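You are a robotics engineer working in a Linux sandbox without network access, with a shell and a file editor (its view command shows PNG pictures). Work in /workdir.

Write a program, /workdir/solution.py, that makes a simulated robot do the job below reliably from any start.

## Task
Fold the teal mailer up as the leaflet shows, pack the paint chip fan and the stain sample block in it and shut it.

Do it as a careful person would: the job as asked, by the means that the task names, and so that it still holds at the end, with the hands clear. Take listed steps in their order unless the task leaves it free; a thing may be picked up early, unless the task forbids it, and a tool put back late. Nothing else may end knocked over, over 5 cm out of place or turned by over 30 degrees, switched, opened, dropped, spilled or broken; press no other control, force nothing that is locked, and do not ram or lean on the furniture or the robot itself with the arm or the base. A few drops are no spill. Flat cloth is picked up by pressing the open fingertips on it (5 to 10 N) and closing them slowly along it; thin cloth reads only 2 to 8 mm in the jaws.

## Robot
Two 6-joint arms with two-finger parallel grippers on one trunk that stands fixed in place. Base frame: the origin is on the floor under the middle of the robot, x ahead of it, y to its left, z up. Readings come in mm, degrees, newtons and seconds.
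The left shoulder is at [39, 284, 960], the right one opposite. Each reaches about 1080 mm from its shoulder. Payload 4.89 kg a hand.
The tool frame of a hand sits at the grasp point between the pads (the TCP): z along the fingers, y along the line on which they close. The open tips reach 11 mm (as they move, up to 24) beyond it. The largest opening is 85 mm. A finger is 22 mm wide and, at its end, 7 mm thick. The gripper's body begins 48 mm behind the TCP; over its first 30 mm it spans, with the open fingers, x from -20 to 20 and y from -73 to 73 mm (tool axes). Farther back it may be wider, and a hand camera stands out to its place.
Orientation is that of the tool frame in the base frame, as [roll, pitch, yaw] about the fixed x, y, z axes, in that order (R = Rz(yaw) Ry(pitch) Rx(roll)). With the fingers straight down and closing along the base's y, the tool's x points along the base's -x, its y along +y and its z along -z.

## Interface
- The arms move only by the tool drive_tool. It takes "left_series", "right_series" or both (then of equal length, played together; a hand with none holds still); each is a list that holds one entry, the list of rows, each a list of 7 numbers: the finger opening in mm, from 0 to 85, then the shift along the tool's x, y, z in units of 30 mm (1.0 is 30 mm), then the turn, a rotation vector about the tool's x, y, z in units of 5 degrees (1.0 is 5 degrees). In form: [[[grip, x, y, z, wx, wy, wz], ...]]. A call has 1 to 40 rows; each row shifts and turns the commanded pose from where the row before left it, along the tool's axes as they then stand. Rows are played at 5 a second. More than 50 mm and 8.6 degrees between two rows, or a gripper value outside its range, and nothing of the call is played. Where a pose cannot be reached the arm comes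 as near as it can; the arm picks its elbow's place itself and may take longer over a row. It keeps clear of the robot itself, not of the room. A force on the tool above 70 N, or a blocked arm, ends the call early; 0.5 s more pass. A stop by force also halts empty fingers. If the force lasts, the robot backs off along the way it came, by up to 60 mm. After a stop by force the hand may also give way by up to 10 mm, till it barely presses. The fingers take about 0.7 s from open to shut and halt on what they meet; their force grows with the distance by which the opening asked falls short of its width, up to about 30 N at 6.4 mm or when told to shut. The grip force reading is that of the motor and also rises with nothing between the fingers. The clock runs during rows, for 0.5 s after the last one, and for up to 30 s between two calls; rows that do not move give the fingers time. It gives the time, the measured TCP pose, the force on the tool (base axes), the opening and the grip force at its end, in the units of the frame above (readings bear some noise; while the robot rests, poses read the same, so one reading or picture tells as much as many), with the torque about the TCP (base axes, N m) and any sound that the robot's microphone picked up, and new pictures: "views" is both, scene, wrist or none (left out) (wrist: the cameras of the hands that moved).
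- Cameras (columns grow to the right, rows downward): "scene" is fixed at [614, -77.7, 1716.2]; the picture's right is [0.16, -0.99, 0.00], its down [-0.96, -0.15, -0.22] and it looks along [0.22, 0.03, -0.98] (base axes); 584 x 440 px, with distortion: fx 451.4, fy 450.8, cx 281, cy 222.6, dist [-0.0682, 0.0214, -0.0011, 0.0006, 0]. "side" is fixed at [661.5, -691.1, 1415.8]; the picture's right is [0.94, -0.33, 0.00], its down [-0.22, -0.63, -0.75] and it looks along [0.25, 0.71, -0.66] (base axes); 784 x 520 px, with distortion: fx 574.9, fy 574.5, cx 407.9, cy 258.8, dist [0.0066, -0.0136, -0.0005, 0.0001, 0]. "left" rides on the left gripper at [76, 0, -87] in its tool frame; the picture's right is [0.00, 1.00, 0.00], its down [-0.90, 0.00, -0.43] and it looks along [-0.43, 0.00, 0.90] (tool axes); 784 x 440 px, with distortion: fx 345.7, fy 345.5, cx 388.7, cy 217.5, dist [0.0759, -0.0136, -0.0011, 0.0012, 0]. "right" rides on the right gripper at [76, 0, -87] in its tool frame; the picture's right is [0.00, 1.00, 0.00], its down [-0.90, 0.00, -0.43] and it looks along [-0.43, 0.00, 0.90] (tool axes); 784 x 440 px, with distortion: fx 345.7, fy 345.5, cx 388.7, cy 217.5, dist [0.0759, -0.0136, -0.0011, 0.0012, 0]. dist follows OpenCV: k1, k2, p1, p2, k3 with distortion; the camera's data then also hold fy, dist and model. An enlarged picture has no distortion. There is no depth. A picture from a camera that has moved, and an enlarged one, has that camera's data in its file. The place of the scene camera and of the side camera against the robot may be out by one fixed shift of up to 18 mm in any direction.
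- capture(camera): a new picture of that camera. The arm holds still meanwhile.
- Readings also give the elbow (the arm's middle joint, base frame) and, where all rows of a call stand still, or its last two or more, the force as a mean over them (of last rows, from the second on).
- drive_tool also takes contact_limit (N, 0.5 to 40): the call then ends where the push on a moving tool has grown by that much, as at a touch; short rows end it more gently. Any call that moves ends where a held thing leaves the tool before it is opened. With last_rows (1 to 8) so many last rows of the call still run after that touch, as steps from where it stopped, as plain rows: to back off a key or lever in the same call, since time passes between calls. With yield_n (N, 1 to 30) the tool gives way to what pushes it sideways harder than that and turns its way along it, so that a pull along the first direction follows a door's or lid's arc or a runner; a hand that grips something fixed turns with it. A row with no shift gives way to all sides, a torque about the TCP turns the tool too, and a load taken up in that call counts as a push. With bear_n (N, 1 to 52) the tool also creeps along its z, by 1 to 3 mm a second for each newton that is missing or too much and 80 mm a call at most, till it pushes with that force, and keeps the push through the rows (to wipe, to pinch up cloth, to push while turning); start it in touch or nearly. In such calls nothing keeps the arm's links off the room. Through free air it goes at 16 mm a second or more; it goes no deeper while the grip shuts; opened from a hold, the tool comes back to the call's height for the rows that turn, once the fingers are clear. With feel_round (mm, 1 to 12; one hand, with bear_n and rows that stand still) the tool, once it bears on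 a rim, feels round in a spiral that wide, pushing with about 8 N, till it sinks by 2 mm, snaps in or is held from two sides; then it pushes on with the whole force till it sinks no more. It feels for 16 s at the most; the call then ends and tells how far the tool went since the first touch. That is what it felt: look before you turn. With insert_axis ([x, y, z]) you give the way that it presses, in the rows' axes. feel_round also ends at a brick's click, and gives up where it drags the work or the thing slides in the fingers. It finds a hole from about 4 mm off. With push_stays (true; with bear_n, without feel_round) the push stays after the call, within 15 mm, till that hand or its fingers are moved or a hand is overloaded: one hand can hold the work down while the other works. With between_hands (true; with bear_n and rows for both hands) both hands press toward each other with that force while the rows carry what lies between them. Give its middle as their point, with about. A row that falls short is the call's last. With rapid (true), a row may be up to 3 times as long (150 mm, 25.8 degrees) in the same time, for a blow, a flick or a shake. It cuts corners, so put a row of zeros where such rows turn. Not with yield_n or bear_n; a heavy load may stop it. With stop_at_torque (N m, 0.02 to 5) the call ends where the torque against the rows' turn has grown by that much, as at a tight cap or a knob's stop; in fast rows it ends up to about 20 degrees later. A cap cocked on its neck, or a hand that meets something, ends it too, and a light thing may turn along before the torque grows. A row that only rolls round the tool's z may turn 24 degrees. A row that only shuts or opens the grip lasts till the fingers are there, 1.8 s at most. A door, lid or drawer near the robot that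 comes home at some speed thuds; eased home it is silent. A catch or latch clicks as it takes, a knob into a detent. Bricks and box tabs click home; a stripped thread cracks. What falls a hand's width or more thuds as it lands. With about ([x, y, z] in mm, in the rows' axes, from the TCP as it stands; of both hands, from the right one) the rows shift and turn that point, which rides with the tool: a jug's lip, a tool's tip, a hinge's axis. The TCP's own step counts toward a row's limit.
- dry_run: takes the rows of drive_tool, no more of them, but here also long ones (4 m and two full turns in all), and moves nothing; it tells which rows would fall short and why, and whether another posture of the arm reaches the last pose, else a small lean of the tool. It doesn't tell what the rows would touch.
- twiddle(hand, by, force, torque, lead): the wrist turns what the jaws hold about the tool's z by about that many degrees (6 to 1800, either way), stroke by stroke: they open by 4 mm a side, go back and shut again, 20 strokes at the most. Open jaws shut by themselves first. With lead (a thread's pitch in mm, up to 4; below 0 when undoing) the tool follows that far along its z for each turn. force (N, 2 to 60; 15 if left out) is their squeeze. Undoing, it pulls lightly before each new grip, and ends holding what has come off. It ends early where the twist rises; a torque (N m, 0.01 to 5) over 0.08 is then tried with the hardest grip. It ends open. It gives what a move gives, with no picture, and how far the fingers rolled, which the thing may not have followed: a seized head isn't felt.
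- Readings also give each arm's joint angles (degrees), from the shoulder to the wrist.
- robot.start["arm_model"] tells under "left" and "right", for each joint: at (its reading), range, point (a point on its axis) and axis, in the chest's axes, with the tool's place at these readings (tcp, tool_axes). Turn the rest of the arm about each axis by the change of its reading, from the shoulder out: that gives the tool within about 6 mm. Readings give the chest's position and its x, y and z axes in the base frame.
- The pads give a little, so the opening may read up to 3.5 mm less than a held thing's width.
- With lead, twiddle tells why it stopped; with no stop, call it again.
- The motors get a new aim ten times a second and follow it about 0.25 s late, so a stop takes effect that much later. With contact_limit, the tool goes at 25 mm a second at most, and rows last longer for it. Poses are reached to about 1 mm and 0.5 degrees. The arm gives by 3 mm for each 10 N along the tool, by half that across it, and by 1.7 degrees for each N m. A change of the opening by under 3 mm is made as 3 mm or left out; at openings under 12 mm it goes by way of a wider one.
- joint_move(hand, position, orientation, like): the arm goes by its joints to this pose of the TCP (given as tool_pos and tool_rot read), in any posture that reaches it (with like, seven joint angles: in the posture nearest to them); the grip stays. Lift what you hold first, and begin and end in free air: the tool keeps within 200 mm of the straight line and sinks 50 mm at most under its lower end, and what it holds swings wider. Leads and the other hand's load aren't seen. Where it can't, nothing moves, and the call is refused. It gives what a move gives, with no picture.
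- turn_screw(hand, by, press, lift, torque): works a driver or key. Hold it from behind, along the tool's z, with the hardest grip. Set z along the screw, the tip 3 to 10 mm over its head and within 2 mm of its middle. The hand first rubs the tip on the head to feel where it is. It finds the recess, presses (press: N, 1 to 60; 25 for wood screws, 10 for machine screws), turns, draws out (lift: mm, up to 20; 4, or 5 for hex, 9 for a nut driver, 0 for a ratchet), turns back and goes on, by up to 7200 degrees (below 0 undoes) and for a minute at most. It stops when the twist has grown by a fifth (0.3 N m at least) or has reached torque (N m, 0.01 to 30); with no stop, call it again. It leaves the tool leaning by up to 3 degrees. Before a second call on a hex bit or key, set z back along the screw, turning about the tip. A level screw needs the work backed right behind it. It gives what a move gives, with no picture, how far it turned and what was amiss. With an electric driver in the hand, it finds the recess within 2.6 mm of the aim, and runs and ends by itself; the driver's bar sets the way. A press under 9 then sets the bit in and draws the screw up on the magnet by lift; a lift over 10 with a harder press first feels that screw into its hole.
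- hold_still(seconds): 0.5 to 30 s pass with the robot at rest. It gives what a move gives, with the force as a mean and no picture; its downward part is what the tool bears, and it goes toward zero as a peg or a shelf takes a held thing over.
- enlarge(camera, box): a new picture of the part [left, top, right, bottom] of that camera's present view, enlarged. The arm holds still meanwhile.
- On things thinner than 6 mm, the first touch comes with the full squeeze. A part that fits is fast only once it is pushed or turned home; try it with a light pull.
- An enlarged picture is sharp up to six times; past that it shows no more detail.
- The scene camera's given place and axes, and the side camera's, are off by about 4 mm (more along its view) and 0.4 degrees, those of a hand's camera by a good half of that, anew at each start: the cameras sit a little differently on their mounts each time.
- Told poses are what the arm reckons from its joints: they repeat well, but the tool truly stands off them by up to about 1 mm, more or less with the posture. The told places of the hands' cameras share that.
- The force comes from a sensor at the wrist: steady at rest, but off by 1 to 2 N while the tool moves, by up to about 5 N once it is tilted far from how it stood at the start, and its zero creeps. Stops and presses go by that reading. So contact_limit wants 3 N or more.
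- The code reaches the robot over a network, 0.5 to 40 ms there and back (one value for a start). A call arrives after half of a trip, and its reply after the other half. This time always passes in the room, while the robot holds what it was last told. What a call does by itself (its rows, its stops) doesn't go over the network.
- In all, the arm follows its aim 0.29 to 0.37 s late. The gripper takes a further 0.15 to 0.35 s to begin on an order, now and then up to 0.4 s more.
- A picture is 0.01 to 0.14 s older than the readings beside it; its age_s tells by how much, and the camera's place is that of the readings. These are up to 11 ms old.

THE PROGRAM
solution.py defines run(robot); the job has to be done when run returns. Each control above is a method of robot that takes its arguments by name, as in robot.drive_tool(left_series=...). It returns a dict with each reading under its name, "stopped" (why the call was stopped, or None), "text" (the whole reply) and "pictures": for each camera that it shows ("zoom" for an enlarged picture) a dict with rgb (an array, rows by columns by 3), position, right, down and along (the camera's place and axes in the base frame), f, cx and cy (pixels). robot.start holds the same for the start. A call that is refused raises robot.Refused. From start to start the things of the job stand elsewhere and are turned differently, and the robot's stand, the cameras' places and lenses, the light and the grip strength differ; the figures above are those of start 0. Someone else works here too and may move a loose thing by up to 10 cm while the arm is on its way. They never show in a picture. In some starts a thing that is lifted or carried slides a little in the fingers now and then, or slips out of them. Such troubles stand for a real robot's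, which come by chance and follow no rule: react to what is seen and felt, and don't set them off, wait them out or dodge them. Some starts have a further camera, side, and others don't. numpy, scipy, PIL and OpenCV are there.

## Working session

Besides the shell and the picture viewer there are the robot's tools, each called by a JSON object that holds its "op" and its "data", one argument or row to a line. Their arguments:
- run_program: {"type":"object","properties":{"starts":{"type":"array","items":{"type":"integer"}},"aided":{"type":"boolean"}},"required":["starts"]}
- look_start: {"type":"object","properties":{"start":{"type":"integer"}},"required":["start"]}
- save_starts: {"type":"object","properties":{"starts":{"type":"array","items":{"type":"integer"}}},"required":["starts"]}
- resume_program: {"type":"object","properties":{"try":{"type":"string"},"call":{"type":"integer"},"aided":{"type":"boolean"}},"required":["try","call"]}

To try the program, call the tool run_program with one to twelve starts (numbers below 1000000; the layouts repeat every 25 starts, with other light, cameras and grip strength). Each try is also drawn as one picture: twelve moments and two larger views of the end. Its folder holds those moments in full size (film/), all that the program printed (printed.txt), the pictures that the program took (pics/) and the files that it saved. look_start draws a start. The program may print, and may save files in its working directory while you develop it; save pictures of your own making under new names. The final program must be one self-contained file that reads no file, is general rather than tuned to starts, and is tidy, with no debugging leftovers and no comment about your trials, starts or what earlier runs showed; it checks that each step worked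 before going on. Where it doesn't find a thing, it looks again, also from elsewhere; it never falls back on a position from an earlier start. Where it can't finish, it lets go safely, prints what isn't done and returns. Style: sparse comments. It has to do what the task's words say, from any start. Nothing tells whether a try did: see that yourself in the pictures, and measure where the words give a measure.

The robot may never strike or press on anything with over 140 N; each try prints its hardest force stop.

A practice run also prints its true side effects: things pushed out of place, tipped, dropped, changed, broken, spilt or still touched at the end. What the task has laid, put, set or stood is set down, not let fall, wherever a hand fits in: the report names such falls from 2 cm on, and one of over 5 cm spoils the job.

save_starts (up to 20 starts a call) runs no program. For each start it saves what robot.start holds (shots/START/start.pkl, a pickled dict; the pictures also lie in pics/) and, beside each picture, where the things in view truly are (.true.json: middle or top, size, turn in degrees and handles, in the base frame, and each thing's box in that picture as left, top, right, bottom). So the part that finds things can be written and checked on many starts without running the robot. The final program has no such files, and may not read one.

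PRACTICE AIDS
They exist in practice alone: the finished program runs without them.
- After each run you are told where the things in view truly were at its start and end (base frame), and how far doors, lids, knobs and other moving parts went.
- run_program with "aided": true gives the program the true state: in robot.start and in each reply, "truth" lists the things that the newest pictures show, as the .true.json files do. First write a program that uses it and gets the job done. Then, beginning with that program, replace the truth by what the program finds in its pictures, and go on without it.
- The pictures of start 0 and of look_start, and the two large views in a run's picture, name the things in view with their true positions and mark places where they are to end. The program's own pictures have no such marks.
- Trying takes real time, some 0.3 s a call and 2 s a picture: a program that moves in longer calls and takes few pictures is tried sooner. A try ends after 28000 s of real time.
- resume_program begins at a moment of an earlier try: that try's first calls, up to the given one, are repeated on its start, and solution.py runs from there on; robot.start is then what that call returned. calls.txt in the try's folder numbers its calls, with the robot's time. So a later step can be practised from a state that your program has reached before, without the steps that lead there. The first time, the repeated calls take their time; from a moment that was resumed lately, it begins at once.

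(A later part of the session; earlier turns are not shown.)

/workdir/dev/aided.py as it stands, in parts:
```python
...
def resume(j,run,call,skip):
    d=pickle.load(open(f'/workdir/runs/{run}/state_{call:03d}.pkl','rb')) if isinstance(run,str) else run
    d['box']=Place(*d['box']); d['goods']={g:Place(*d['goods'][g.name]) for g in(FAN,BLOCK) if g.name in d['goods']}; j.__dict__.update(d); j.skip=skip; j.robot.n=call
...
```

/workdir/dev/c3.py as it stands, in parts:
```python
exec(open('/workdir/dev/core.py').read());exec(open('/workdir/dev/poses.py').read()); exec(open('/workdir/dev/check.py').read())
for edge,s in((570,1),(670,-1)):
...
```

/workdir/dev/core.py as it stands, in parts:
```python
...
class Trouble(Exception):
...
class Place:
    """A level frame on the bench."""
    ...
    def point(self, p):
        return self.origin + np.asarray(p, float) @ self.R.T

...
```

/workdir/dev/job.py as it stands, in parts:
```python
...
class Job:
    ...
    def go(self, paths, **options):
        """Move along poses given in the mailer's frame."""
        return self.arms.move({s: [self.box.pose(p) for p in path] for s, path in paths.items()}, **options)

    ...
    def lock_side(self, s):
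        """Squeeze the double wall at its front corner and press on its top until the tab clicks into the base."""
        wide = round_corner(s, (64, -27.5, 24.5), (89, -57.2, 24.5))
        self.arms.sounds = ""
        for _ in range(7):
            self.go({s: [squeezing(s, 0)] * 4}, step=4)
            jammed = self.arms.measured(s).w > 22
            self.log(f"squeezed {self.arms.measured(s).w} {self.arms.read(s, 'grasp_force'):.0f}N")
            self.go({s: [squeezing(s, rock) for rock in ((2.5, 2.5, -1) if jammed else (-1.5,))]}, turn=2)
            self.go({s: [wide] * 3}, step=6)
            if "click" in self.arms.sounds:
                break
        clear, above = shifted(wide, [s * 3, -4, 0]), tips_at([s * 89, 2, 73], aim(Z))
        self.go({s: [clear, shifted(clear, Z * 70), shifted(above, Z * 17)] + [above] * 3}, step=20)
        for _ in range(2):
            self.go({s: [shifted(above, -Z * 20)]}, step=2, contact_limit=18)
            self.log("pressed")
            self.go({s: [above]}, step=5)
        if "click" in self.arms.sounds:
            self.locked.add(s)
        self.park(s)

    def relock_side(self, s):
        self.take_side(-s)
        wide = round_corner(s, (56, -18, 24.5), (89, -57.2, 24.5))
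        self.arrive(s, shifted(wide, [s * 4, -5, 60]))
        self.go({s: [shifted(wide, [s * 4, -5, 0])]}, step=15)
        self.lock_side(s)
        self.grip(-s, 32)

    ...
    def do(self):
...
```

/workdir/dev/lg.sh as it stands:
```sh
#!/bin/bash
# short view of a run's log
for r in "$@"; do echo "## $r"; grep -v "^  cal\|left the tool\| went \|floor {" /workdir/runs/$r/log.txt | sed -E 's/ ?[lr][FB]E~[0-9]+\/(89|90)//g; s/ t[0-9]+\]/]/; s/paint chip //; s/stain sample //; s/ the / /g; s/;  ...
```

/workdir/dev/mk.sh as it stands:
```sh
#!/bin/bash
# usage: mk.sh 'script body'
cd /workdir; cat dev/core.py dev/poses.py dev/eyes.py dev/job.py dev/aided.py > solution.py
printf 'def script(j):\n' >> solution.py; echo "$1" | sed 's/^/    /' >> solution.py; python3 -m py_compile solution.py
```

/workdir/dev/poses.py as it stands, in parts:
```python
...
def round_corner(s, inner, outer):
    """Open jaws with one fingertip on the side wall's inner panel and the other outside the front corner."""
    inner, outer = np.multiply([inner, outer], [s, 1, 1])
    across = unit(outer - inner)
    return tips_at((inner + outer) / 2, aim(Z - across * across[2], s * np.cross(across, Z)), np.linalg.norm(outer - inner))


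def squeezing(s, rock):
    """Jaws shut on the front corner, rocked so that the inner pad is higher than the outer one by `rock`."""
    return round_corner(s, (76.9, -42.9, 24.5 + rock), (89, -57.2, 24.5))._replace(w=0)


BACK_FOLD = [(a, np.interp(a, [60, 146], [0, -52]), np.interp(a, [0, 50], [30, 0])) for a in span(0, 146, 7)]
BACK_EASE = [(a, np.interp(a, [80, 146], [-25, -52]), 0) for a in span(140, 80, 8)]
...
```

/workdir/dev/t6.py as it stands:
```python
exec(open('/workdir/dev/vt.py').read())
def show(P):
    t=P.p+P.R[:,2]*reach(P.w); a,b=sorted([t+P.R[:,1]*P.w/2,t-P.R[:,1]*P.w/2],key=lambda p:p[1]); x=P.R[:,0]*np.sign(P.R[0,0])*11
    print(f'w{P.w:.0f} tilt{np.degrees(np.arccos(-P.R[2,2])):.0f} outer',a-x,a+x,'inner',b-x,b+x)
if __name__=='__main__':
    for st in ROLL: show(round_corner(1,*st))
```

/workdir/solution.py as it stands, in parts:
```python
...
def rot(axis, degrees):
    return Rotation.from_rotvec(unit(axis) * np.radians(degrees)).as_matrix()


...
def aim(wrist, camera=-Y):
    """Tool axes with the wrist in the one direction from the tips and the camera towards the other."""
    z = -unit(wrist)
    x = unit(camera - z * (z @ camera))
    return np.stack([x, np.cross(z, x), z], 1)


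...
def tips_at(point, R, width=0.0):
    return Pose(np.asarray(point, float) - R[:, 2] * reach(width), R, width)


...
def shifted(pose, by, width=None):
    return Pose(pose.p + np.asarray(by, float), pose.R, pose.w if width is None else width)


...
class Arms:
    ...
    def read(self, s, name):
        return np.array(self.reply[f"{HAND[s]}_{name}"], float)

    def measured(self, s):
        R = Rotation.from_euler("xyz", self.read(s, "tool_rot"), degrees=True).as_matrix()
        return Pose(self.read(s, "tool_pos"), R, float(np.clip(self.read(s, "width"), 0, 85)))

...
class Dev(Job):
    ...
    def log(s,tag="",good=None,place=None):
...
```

{"op": "resume_program", "data": {
  "try": "040_start23",
  "call": 118,
  "aided": true
}}

```text
start 23: the program ran to its end; ended at 304 s after 5 calls; force stops 0; side effects: wj mailer front is still touched; wj mailer back is still touched; wj mailer left back ear is still touched; wj mailer right side is still touched; wj mailer right inner is still touched; picture: runs/045_start23/film.png
truly, at the start (base frame, mm): teal mailer middle [791.0, -69.0, 723.0], turned -9.0 degrees; paint chip fan middle [885.0, 329.0, 731.0], turned -126.0 degrees; teal mailer inside top [792.0, -65.0, 725.0], turned -9.0 degrees; stain sample block middle [832.0, -322.0, 731.0], turned -10.0 degrees; teal mailer left front ear middle [667.0, -131.0, 723.0], turned to -0.0 degrees (shut 90.0, open 0.0); teal mailer front wall middle [778.0, -151.0, 723.0], turned to 0.0 degrees (shut 90.0, open 0.0); teal mailer left inner wall middle [600.0, -38.0, 723.0], turned to -0.0 degrees (shut 90.0, open 0.0); teal mailer left wall top middle [633.0, -43.0, 723.0], turned to -0.0 degrees (shut 90.0, open 0.0);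 teal mailer left outer wall middle [668.0, -49.0, 723.0], turned to -0.0 degrees (shut 90.0, open 0.0); teal mailer right front ear middle [889.0, -168.0, 723.0], turned to -0.0 degrees (shut 90.0, open 0.0)
truly, at the end (base frame, mm): teal mailer middle [643.0, 4.0, 724.0], turned -88.0 degrees; paint chip fan middle [885.0, 329.0, 731.0], turned -126.0 degrees; teal mailer inside top [647.0, 4.0, 725.0], turned -88.0 degrees; stain sample block middle [832.0, -322.0, 731.0], turned -10.0 degrees; teal mailer left back ear middle [691.0, 118.0, 754.0], turned to -0.1 degrees (shut 90.0, open 0.0); teal mailer right front ear middle [614.0, -87.0, 756.0], turned to 89.8 degrees (shut 90.0, open 0.0); teal mailer right inner wall middle [645.0, -83.0, 759.0], turned to 116.9 degrees (shut 90.0, open 0.0); teal mailer right outer wall middle [646.0, -89.0, 756.0], turned to 90.3 degrees (shut 90.0, open 0.0); teal mailer right wall top middle [646.0, -86.0, 789.0], turned to 62.9 degrees (shut 90.0, open 0.0); teal mailer left outer wall middle [639.0, 129.0, 724.0], turned to 0.5 degrees (shut 90.0, open 0.0); teal mailer left lid wing middle [703.0, 111.0, 835.0], turned to 8.4 degrees (shut 90.0, open 0.0); teal mailer right back ear middle [674.0, -85.0, 754.0], turned to 89.8 degrees (shut 90.0, open 0.0); teal mailer front wall middle [589.0, 2.0, 755.0], turned to 85.6 degrees (shut 90.0, open 0.0); teal mailer left wall top middle [638.0, 164.0, 724.0], turned to -0.0 degrees (shut 90.0, open 0.0); teal mailer back wall middle [694.0, 5.0, 755.0], turned to 90.2 degrees (shut 90.0, open 0.0); teal mailer left front ear middle [585.0, 115.0, 754.0], turned to 0.0 degrees (shut 90.0, open 0.0)
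truly, parts that move: teal mailer left front ear turns from 90 (shut) to 0 (open) degrees: -0 at the start, -0 to -0 on the way, 0 at the end; teal mailer front wall turns from 90 (shut) to 0 (open) degrees: 0 at the start, 0 to 86.1 on the way, 85.6 at the end; teal mailer left inner wall turns from 90 (shut) to 0 (open) degrees: -0 at the start, -0 to -0 on the way, -0 at the end; teal mailer left wall top turns from 90 (shut) to 0 (open) degrees: -0 at the start, -0 to -0 on the way, -0 at the end; teal mailer left outer wall turns from 90 (shut) to 0 (open) degrees: -0 at the start, -0 to 0.5 on the way, 0.5 at the end; teal mailer right front ear turns from 90 (shut) to 0 (open) degrees: -0 at the start, -0 to 110 on the way, 89.8 at the end; teal mailer right inner wall turns from 90 (shut) to 0 (open) degrees: -0.7 at the start, -0.7 to 117.6 on the way, 116.9 at the end; teal mailer right wall top turns from 90 (shut) to 0 (open) degrees: -0.6 at the start, -0.6 to 79.6 on the way, 62.9 at the end
DONE
```

```bash
cd /workdir; cat runs/045_start23/log.txt | cut -c1-170
```

```text
[86 t0] start w17.6 z24.2|[-2  0] 0 F=86 rT=64 rI=116
[120 t298] sq w17.6 z24.1|[-2  0] -0 F=86 rT=63 rI=116
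[121 t299] 3 w17.6 z23.1|r[ 0 -3  4]|[-2  0] -0 F=86 rT=63 rI=117
[122 t301] 6 w17.6 z23.0|r[ 1 -4  9]|[-2  0] -0 F=86 rT=63 rI=117
[123 t302] 9 w17.6 z23.0|r[ 1 -5 16]|[-2  0] -0 F=86 rT=63 rI=117
[124 t304] up w17.6 z23.6|[-2  0] -0 F=86 rT=63 rI=117
```

```bash
cd /workdir
cat > dev/roll.sh <<'EOF'
#!/bin/bash
# roll.sh run call du dv dyaw [side]
cd /workdir; dev/mk.sh "resume(j,'$1',$2,'roll the ${6:-right}'); j.limit=1; j.verbose=True; j.box=Place(j.box.point([$3,$4,0]),j.box.yaw+$5)
def stop(): raise Trouble('x')
j.look=stop; j.do()"
EOF
chmod +x dev/roll.sh; dev/roll.sh 040_start23 86 1 1 0
```

```text
(no output)
```

{"op": "resume_program", "data": {
  "try": "040_start23",
  "call": 86,
  "aided": true
}}

```text
start 23: the program ran to its end; ended at 288 s after 28 calls; force stops 0; side effects: none; picture: runs/046_start23/film.png
truly, at the start (base frame, mm): teal mailer middle [791.0, -69.0, 723.0], turned -9.0 degrees; paint chip fan middle [885.0, 329.0, 731.0], turned -126.0 degrees; teal mailer inside top [792.0, -65.0, 725.0], turned -9.0 degrees; stain sample block middle [832.0, -322.0, 731.0], turned -10.0 degrees; teal mailer left front ear middle [667.0, -131.0, 723.0], turned to -0.0 degrees (shut 90.0, open 0.0); teal mailer front wall middle [778.0, -151.0, 723.0], turned to 0.0 degrees (shut 90.0, open 0.0); teal mailer left inner wall middle [600.0, -38.0, 723.0], turned to -0.0 degrees (shut 90.0, open 0.0); teal mailer left wall top middle [633.0, -43.0, 723.0], turned to -0.0 degrees (shut 90.0, open 0.0); teal mailer left outer wall middle [668.0, -49.0, 723.0], turned to -0.0 degrees (shut 90.0, open 0.0); teal mailer right front ear middle [889.0, -168.0, 723.0], turned to -0.0 degrees (shut 90.0, open 0.0)
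truly, at the end (base frame, mm): teal mailer middle [645.0, 3.0, 723.0], turned -88.0 degrees; paint chip fan middle [885.0, 329.0, 731.0], turned -126.0 degrees; teal mailer inside top [649.0, 4.0, 725.0], turned -88.0 degrees; stain sample block middle [832.0, -322.0, 731.0], turned -10.0 degrees; teal mailer left lid wing middle [705.0, 111.0, 835.0], turned to 8.4 degrees (shut 90.0, open 0.0); teal mailer left back ear middle [692.0, 118.0, 754.0], turned to -0.1 degrees (shut 90.0, open 0.0); teal mailer left wall top middle [639.0, 163.0, 724.0], turned to -0.0 degrees (shut 90.0, open 0.0); teal mailer left inner wall middle [637.0, 197.0, 724.0], turned to -0.0 degrees (shut 90.0, open 0.0); teal mailer left outer wall middle [640.0, 128.0, 724.0], turned to 0.4 degrees (shut 90.0, open 0.0); teal mailer left front ear middle [588.0, 114.0, 754.0], turned to 0.0 degrees (shut 90.0, open 0.0); teal mailer lid middle [713.0, 6.0, 834.0], turned to -18.7 degrees (shut 90.0, open 0.0); teal mailer back wall middle [696.0, 5.0, 755.0], turned to 89.9 degrees (shut 90.0, open 0.0); teal mailer tuck flap middle [737.0, 7.0, 907.0], turned to 0.3 degrees (shut 90.0, open 0.0); teal mailer front wall middle [592.0, 1.0, 755.0], turned to 87.8 degrees (shut 90.0, open 0.0); teal mailer right back ear middle [677.0, -86.0, 754.0], turned to 89.4 degrees (shut 90.0, open 0.0); teal mailer right wall top middle [648.0, -87.0, 786.0], turned to 94.6 degrees (shut 90.0, open 0.0)
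truly, parts that move: teal mailer left front ear turns from 90 (shut) to 0 (open) degrees: -0 at the start, -0 to -0 on the way, 0 at the end; teal mailer front wall turns from 90 (shut) to 0 (open) degrees: 0 at the start, 0 to 88 on the way, 87.8 at the end; teal mailer left inner wall turns from 90 (shut) to 0 (open) degrees: -0 at the start, -0 to -0 on the way, -0 at the end; teal mailer left wall top turns from 90 (shut) to 0 (open) degrees: -0 at the start, -0 to -0 on the way, -0 at the end; teal mailer left outer wall turns from 90 (shut) to 0 (open) degrees: -0 at the start, -0 to 0.8 on the way, 0.4 at the end; teal mailer right front ear turns from 90 (shut) to 0 (open) degrees: -0 at the start, -0 to 90 on the way, 89.4 at the end; teal mailer right inner wall turns from 90 (shut) to 0 (open) degrees: -0.7 at the start, -0.7 to 110.4 on the way, 84.7 at the end; teal mailer right wall top turns from 90 (shut) to 0 (open) degrees: -0.6 at the start, -0.6 to 98.3 on the way, 94.6 at the end
TROUBLE roll the right wall x
```

```bash
cd /workdir; dev/lg.sh 046_start23; dev/roll.sh 040_start23 86 -5 -5 0
```

```text
## 046_start23
[91] approached|[-4 -1] -0 F=57 B=54 L=-19 rFE=85 rO=83 rT=6 rI=6
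[92] first|[-1  2] 1 B=93 rO=85 rT=6 rI=5
[93] stage w74/74 2.8 32N|[-3  1] 0 F=86 rT=17 rI=11
[94] stage w68/68 2.8 33N|r[ 4 -3  2]|[-3  1] 0 rT=48 rI=12
[95] stage w68/68 3.2 32N|[-2  2] 0 F=86 rT=69 rI=11
[96] stage w73/72 3.2 33N|[-2  2] 1 F=84 rT=84 rI=10
[97] stage w72/71 3.2 33N|r[ 3 -3  4]|[-3  1] 0 F=86 rT=98 rI=19
[99] stage w58/58 2.8 33N|[-3  1] 0 F=86 rT=98 rI=41
[100] stage w45/44 2.8 32N|[-2  1] 0 F=86 rT=98 rI=57
[100] rolled|[-2  1] 0 F=86 rT=98 rI=57
[101] squeezed 17.2 35N|[-2  1] 0 F=86 rT=70 rI=110
[104] squeezed 17.6 38N|[-2  0] -0 F=86 rT=79 rI=102
   click
[108] pressed|[-3  1] 0 
[110] pressed|[-2  1] 0 
TROUBLE roll right wall x
```

{"op": "resume_program", "data": {
  "try": "040_start23",
  "call": 86,
  "aided": true
}}

```text
start 23: the program ran to its end; ended at 311 s after 43 calls; force stops 0; side effects: none; picture: runs/047_start23/film.png
truly, at the start (base frame, mm): teal mailer middle [791.0, -69.0, 723.0], turned -9.0 degrees; paint chip fan middle [885.0, 329.0, 731.0], turned -126.0 degrees; teal mailer inside top [792.0, -65.0, 725.0], turned -9.0 degrees; stain sample block middle [832.0, -322.0, 731.0], turned -10.0 degrees; teal mailer left front ear middle [667.0, -131.0, 723.0], turned to -0.0 degrees (shut 90.0, open 0.0); teal mailer front wall middle [778.0, -151.0, 723.0], turned to 0.0 degrees (shut 90.0, open 0.0); teal mailer left inner wall middle [600.0, -38.0, 723.0], turned to -0.0 degrees (shut 90.0, open 0.0); teal mailer left wall top middle [633.0, -43.0, 723.0], turned to -0.0 degrees (shut 90.0, open 0.0); teal mailer left outer wall middle [668.0, -49.0, 723.0], turned to -0.0 degrees (shut 90.0, open 0.0); teal mailer right front ear middle [889.0, -168.0, 723.0], turned to -0.0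 degrees (shut 90.0, open 0.0)
truly, at the end (base frame, mm): teal mailer middle [633.0, 3.0, 723.0], turned -85.0 degrees; paint chip fan middle [885.0, 329.0, 731.0], turned -126.0 degrees; teal mailer inside top [637.0, 3.0, 725.0], turned -85.0 degrees; stain sample block middle [832.0, -322.0, 731.0], turned -10.0 degrees; teal mailer left back ear middle [687.0, 121.0, 750.0], turned to 0.2 degrees (shut 90.0, open 0.0); teal mailer left lid wing middle [735.0, 118.0, 818.0], turned to 8.4 degrees (shut 90.0, open 0.0); teal mailer left wall top middle [618.0, 162.0, 724.0], turned to -0.0 degrees (shut 90.0, open 0.0); teal mailer left inner wall middle [615.0, 196.0, 724.0], turned to -0.0 degrees (shut 90.0, open 0.0); teal mailer left outer wall middle [621.0, 128.0, 724.0], turned to 0.1 degrees (shut 90.0, open 0.0); teal mailer left front ear middle [558.0, 109.0, 750.0], turned to 0.0 degrees (shut 90.0, open 0.0); teal mailer back wall middle [698.0, 9.0, 752.0], turned to 63.4 degrees (shut 90.0, open 0.0); teal mailer lid middle [747.0, 14.0, 815.0], turned to -18.1 degrees (shut 90.0, open 0.0); teal mailer tuck flap middle [802.0, 19.0, 871.0], turned to 0.3 degrees (shut 90.0, open 0.0); teal mailer front wall middle [567.0, -3.0, 751.0], turned to 63.6 degrees (shut 90.0, open 0.0); teal mailer right wall top middle [645.0, -131.0, 774.0], turned to 52.7 degrees (shut 90.0, open 0.0); teal mailer right back ear middle [688.0, -92.0, 760.0], turned to 65.0 degrees (shut 90.0, open 0.0)
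truly, parts that move: teal mailer left front ear turns from 90 (shut) to 0 (open) degrees: -0 at the start, -0 to -0 on the way, 0 at the end; teal mailer front wall turns from 90 (shut) to 0 (open) degrees: 0 at the start, 0 to 91.2 on the way, 63.6 at the end; teal mailer left inner wall turns from 90 (shut) to 0 (open) degrees: -0 at the start, -0 to -0 on the way, -0 at the end; teal mailer left wall top turns from 90 (shut) to 0 (open) degrees: -0 at the start, -0 to -0 on the way, -0 at the end; teal mailer left outer wall turns from 90 (shut) to 0 (open) degrees: -0 at the start, -0 to 0.9 on the way, 0.1 at the end; teal mailer right front ear turns from 90 (shut) to 0 (open) degrees: -0 at the start, -0 to 90 on the way, 66.6 at the end; teal mailer right inner wall turns from 90 (shut) to 0 (open) degrees: -0.7 at the start, -0.7 to 94.5 on the way, 55.3 at the end; teal mailer right wall top turns from 90 (shut) to 0 (open) degrees: -0.6 at the start, -0.6 to 99.5 on the way, 52.7 at the end
TROUBLE roll the right wall x
```

```bash
cd /workdir; dev/lg.sh 047_start23
```

```text
## 047_start23
[91] approached|[ 4 -1] 0 F=57 B=57 L=-18 rFE=87 rO=87 rT=5 rI=4
[92] first|[5 2] 2 F=81 B=93 rT=6 rI=6
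[93] stage w73/74 2.8 33N|r[ 5 -2  2]|l[-3  2 -3]|[3 0] 0 F=87 rT=22 rI=12
[94] stage w68/68 3.2 33N|[3 0] 0 rT=54 rI=11
[95] stage w68/68 3.2 33N|[4 1] 1 rT=72 rI=11
[96] stage w73/72 3.2 33N|[3 1] 1 rI=10
[97] stage w71/71 3.2 32N|r[ 3 -4  5]|[3 1] 1 rT=100 rI=16
[98] stage w57/58 3.2 32N|[3 1] 1 rT=99 rI=35
[100] stage w45/44 3.2 33N|[4 2] 1 rT=98 rI=49
[100] rolled|[4 2] 1 rT=98 rI=49
[101] squeezed 25.6 35N|r[-7  2  0]|l[ 7 -1 -2]|[ 6 -1] 0 rT=96 rI=66
[104] squeezed 19.6 38N|[4 0] 1 rT=78
[107] squeezed 19.2 38N|[4 0] 1 rT=77
[110] squeezed 19.2 33N|[4 0] 1 rT=77
[113] squeezed 19.2 38N|[4 1] 1 rT=77
[116] squeezed 19.2 38N|[4 1] 1 rT=77
[119] squeezed 19.2 33N|[4 0] 1 rT=76
[123] pressed|[3 0] 0 L=-18 rFE=68 rBE=86 rO=51 rT=47 rI=69
[125] pressed|[3 0] 0 L=-18 rFE=68 rBE=86 rO=51 rT=47 rI=68
TROUBLE roll right wall x
```

```bash
cd /workdir; python3 - <<'EOF'
p=open('dev/poses.py').read()
a=p.index('def squeezing'); b=p.index('BACK_FOLD =')
p=p[:a]+'''def squeezing(s, aside, rock=0.0, width=0.0):
    """Jaws across the front corner, set towards the side wall, the inner pad higher than the outer one by `rock`."""
    outer = np.array([89, -57.2, 24.5]) + rot(Z, 40) @ X * aside
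    return round_corner(s, outer + rot(Z, 40) @ Y * max(width, 19) + Z * rock, outer)._replace(w=width)


'''+p[b:]
open('dev/poses.py','w').write(p)
j=open('dev/job.py').read()
a=j.index('        wide = round_corner(s, (64'); b=j.index('        self.go({s: [clear, shifted')
j=j[:a]+'''        self.arms.sounds = ""
        for aside in (2, 2, 2, 5, 5, -1, -1, 3, 3, 3):
            self.go({s: [squeezing(s, aside)] * 4}, step=4)
            jammed = self.arms.measured(s).w > 22 + aside
            self.log(f"squeezed {self.arms.measured(s).w} {self.arms.read(s, 'grasp_force'):.0f}N")
            self.go({s: [squeezing(s, aside, rock) for rock in ((2.5, 2.5, -1) if jammed else (-1.5,))]}, turn=2)
            self.go({s: [squeezing(s, aside, width=40)] * 3}, step=6)
            if "click" in self.arms.sounds:
                break
        clear, above = shifted(squeezing(s, 1, width=40), [s * 3, -4, 0]), tips_at([s * 89, 2, 73], aim(Z))
'''+j[b:]
j=j.replace("wide = round_corner(s, (56, -18, 24.5), (89, -57.2, 24.5))","wide = squeezing(s, 1, width=52)")
open('dev/job.py','w').write(j)
EOF
python3 -c "
exec(open('dev/t6.py').read().split('if __name')[0])
show(squeezing(1,0,0,19));show(squeezing(1,2,0,40));show(squeezing(-1,2,2.5,19))"; dev/roll.sh 040_start23 86 -5 -5 0; sed -i 's/j.verbose=True; //' solution.py
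```

```text
w19 tilt0 outer [ 80.6 -64.3  24.5] [ 97.4 -50.1  24.5] inner [ 68.4 -49.7  24.5] [ 85.2 -35.6  24.5]
w40 tilt0 outer [ 82.1 -63.   24.5] [ 99.  -48.8  24.5] inner [ 56.4 -32.3  24.5] [ 73.2 -18.2  24.5]
w19 tilt7 outer [-98.9 -48.8  24.5] [-82.1 -62.9  24.5] inner [-86.8 -34.4  27. ] [-69.9 -48.5  27. ]
```

{"op": "resume_program", "data": {
  "try": "040_start23",
  "call": 86,
  "aided": true
}}

```text
start 23: the program ran to its end; ended at 306 s after 38 calls; force stops 0; side effects: none; picture: runs/048_start23/film.png
truly, at the start (base frame, mm): teal mailer middle [791.0, -69.0, 723.0], turned -9.0 degrees; paint chip fan middle [885.0, 329.0, 731.0], turned -126.0 degrees; teal mailer inside top [792.0, -65.0, 725.0], turned -9.0 degrees; stain sample block middle [832.0, -322.0, 731.0], turned -10.0 degrees; teal mailer left front ear middle [667.0, -131.0, 723.0], turned to -0.0 degrees (shut 90.0, open 0.0); teal mailer front wall middle [778.0, -151.0, 723.0], turned to 0.0 degrees (shut 90.0, open 0.0); teal mailer left inner wall middle [600.0, -38.0, 723.0], turned to -0.0 degrees (shut 90.0, open 0.0); teal mailer left wall top middle [633.0, -43.0, 723.0], turned to -0.0 degrees (shut 90.0, open 0.0); teal mailer left outer wall middle [668.0, -49.0, 723.0], turned to -0.0 degrees (shut 90.0, open 0.0); teal mailer right front ear middle [889.0, -168.0, 723.0], turned to -0.0 degrees (shut 90.0, open 0.0)
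truly, at the end (base frame, mm): teal mailer middle [639.0, 5.0, 724.0], turned -88.0 degrees; paint chip fan middle [885.0, 329.0, 731.0], turned -126.0 degrees; teal mailer inside top [643.0, 5.0, 725.0], turned -88.0 degrees; stain sample block middle [832.0, -322.0, 731.0], turned -10.0 degrees; teal mailer left lid wing middle [699.0, 112.0, 835.0], turned to 8.4 degrees (shut 90.0, open 0.0); teal mailer left back ear middle [686.0, 119.0, 754.0], turned to -0.1 degrees (shut 90.0, open 0.0); teal mailer left wall top middle [633.0, 164.0, 724.0], turned to -0.0 degrees (shut 90.0, open 0.0); teal mailer left inner wall middle [631.0, 198.0, 724.0], turned to -0.0 degrees (shut 90.0, open 0.0); teal mailer left outer wall middle [634.0, 130.0, 724.0], turned to 0.4 degrees (shut 90.0, open 0.0); teal mailer left front ear middle [582.0, 115.0, 754.0], turned to 0.0 degrees (shut 90.0, open 0.0); teal mailer lid middle [706.0, 7.0, 834.0], turned to -17.9 degrees (shut 90.0, open 0.0); teal mailer back wall middle [691.0, 7.0, 755.0], turned to 89.8 degrees (shut 90.0, open 0.0); teal mailer tuck flap middle [730.0, 8.0, 908.0], turned to 0.3 degrees (shut 90.0, open 0.0); teal mailer front wall middle [586.0, 3.0, 755.0], turned to 87.8 degrees (shut 90.0, open 0.0); teal mailer right lid wing middle [711.0, -98.0, 834.0], turned to -1.0 degrees (shut 90.0, open 0.0); teal mailer right back ear middle [671.0, -84.0, 754.0], turned to 89.4 degrees (shut 90.0, open 0.0)
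truly, parts that move: teal mailer left front ear turns from 90 (shut) to 0 (open) degrees: -0 at the start, -0 to -0 on the way, 0 at the end; teal mailer front wall turns from 90 (shut) to 0 (open) degrees: 0 at the start, 0 to 91.7 on the way, 87.8 at the end; teal mailer left inner wall turns from 90 (shut) to 0 (open) degrees: -0 at the start, -0 to -0 on the way, -0 at the end; teal mailer left wall top turns from 90 (shut) to 0 (open) degrees: -0 at the start, -0 to -0 on the way, -0 at the end; teal mailer left outer wall turns from 90 (shut) to 0 (open) degrees: -0 at the start, -0 to 0.8 on the way, 0.4 at the end; teal mailer right front ear turns from 90 (shut) to 0 (open) degrees: -0 at the start, -0 to 90 on the way, 89.4 at the end; teal mailer right inner wall turns from 90 (shut) to 0 (open) degrees: -0.7 at the start, -0.7 to 107.7 on the way, 84.4 at the end; teal mailer right wall top turns from 90 (shut) to 0 (open) degrees: -0.6 at the start, -0.6 to 97.9 on the way, 94.9 at the end
TROUBLE roll the right wall x
```

```bash
cd /workdir; dev/lg.sh 048_start23;  dev/roll.sh 040_start23 86 3 3 0; sed -i 's/j.verbose=True; //' solution.py
```

```text
## 048_start23
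[101] rolled|[3 1] 0 rT=98 rI=50
[102] squeezed 25.2 38N|r[-8  2  1]|l[ 8 -1 -1]|[6 0] 0 rI=69
[105] squeezed 18.8 38N|[4 1] 2 rT=75 rI=96
[108] squeezed 18.8 38N|[5 1] 2 rT=76
[111] squeezed 16.8 37N|[3 2] 2 F=85 rT=72 rI=108
   click
[114] squeezed 17.2 38N|[3 2] 1 F=86 rT=80 rI=100
[118] pressed|[2 1] 0 rI=84
[120] pressed|[2 1] 0 rI=84
TROUBLE roll right wall x
```

{"op": "resume_program", "data": {
  "try": "040_start23",
  "call": 86,
  "aided": true
}}

```text
start 23: the program ran to its end; ended at 288 s after 28 calls; force stops 0; side effects: none; picture: runs/049_start23/film.png
truly, at the start (base frame, mm): teal mailer middle [791.0, -69.0, 723.0], turned -9.0 degrees; paint chip fan middle [885.0, 329.0, 731.0], turned -126.0 degrees; teal mailer inside top [792.0, -65.0, 725.0], turned -9.0 degrees; stain sample block middle [832.0, -322.0, 731.0], turned -10.0 degrees; teal mailer left front ear middle [667.0, -131.0, 723.0], turned to -0.0 degrees (shut 90.0, open 0.0); teal mailer front wall middle [778.0, -151.0, 723.0], turned to 0.0 degrees (shut 90.0, open 0.0); teal mailer left inner wall middle [600.0, -38.0, 723.0], turned to -0.0 degrees (shut 90.0, open 0.0); teal mailer left wall top middle [633.0, -43.0, 723.0], turned to -0.0 degrees (shut 90.0, open 0.0); teal mailer left outer wall middle [668.0, -49.0, 723.0], turned to -0.0 degrees (shut 90.0, open 0.0); teal mailer right front ear middle [889.0, -168.0, 723.0], turned to -0.0 degrees (shut 90.0, open 0.0)
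truly, at the end (base frame, mm): teal mailer middle [647.0, 4.0, 723.0], turned -88.0 degrees; paint chip fan middle [885.0, 329.0, 731.0], turned -126.0 degrees; teal mailer inside top [651.0, 4.0, 725.0], turned -88.0 degrees; stain sample block middle [832.0, -322.0, 731.0], turned -10.0 degrees; teal mailer left lid wing middle [708.0, 111.0, 835.0], turned to 8.4 degrees (shut 90.0, open 0.0); teal mailer left back ear middle [695.0, 118.0, 754.0], turned to -0.0 degrees (shut 90.0, open 0.0); teal mailer left wall top middle [641.0, 163.0, 724.0], turned to -0.0 degrees (shut 90.0, open 0.0); teal mailer left inner wall middle [640.0, 197.0, 725.0], turned to -0.0 degrees (shut 90.0, open 0.0); teal mailer left outer wall middle [643.0, 128.0, 724.0], turned to 0.7 degrees (shut 90.0, open 0.0); teal mailer left front ear middle [590.0, 114.0, 754.0], turned to 0.0 degrees (shut 90.0, open 0.0); teal mailer lid middle [714.0, 6.0, 834.0], turned to -18.8 degrees (shut 90.0, open 0.0); teal mailer back wall middle [698.0, 5.0, 755.0], turned to 90.1 degrees (shut 90.0, open 0.0); teal mailer tuck flap middle [739.0, 7.0, 907.0], turned to 0.3 degrees (shut 90.0, open 0.0); teal mailer front wall middle [594.0, 2.0, 755.0], turned to 87.8 degrees (shut 90.0, open 0.0); teal mailer right wall top middle [650.0, -87.0, 786.0], turned to 92.9 degrees (shut 90.0, open 0.0); teal mailer right back ear middle [679.0, -85.0, 754.0], turned to 89.4 degrees (shut 90.0, open 0.0)
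truly, parts that move: teal mailer left front ear turns from 90 (shut) to 0 (open) degrees: -0 at the start, -0 to -0 on the way, 0 at the end; teal mailer front wall turns from 90 (shut) to 0 (open) degrees: 0 at the start, 0 to 87.8 on the way, 87.8 at the end; teal mailer left inner wall turns from 90 (shut) to 0 (open) degrees: -0 at the start, -0 to -0 on the way, -0 at the end; teal mailer left wall top turns from 90 (shut) to 0 (open) degrees: -0 at the start, -0 to -0 on the way, -0 at the end; teal mailer left outer wall turns from 90 (shut) to 0 (open) degrees: -0 at the start, -0 to 0.9 on the way, 0.7 at the end; teal mailer right front ear turns from 90 (shut) to 0 (open) degrees: -0 at the start, -0 to 90 on the way, 89.4 at the end; teal mailer right inner wall turns from 90 (shut) to 0 (open) degrees: -0.7 at the start, -0.7 to 104.2 on the way, 86.4 at the end; teal mailer right wall top turns from 90 (shut) to 0 (open) degrees: -0.6 at the start, -0.6 to 98.1 on the way, 92.9 at the end
TROUBLE roll the right wall x
```

```bash
cd /workdir; dev/lg.sh 049_start23
```

```text
## 049_start23
[100] rolled|[-3  1] 0 F=86 rT=98 rI=59
[101] squeezed 18.4 38N|r[-6  1  0]|l[ 6 -1 -1]|[-1  0] 0 F=86 rT=76 rI=104
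   click
[104] squeezed 21.6 38N|r[-6  2  0]|l[ 6  0 -1]|[-3 -1] -1 F=86 rT=81 rI=100
[108] pressed|[-4  1] 0 
[110] pressed|[-4  1] 0 
TROUBLE roll right wall x
```

```bash
cd /workdir && ls && ls dev && cat dev/mk.sh dev/final.sh dev/lg.sh && wc -l dev/core.py dev/poses.py dev/eyes.py dev/job.py dev/aided.py
```

```text
__pycache__
dev
pics
runs
shots
solution.py
start0
aided.py
c1.py
c10.py
c11.py
c2.py
c3.py
c4.py
c5.py
c6.py
c7.py
c8.py
c9.py
check.py
colours.py
core.py
crops.py
e1.py
e2.py
e3.py
e4.py
e5.py
edge.py
eyes.py
fake.py
final.sh
final_last.py
geo.py
job.py
job_c5.py
job_old.py
lg.sh
lib0.py
mk.sh
mont.py
poses.pkl
poses.py
poses_c5.py
rect.npy
roll.sh
sheet0.png
sheet1.png
sheet2.png
showlooks.py
summ.py
t1.py
t2.py
t3.py
t4.py
t5.py
t6.py
tail.py
v.png
vt.py
#!/bin/bash
# usage: mk.sh 'script body'
cd /workdir; cat dev/core.py dev/poses.py dev/eyes.py dev/job.py dev/aided.py > solution.py
printf 'def script(j):\n' >> solution.py; echo "$1" | sed 's/^/    /' >> solution.py; python3 -m py_compile solution.py
#!/bin/bash
# builds the self-contained solution.py without the logging lines
cd /workdir; cat dev/core.py dev/poses.py dev/eyes.py dev/job.py | grep -v 'self\.log(' > solution.py; python3 -m py_compile solution.py; cp solution.py dev/final_last.py
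#!/bin/bash
# short view of a run's log
for r in "$@"; do echo "## $r"; grep -v "^  cal\|left the tool\| went \|floor {" /workdir/runs/$r/log.txt | sed -E 's/ ?[lr][FB]E~[0-9]+\/(89|90)//g; s/ t[0-9]+\]/]/; s/paint chip //; s/stain sample //; s/ the / /g; s/; *\)/)/; s/  heard: /   /' | cut -c1-150; done
  287 dev/core.py
  141 dev/poses.py
  230 dev/eyes.py
  533 dev/job.py
   72 dev/aided.py
 1263 total
```

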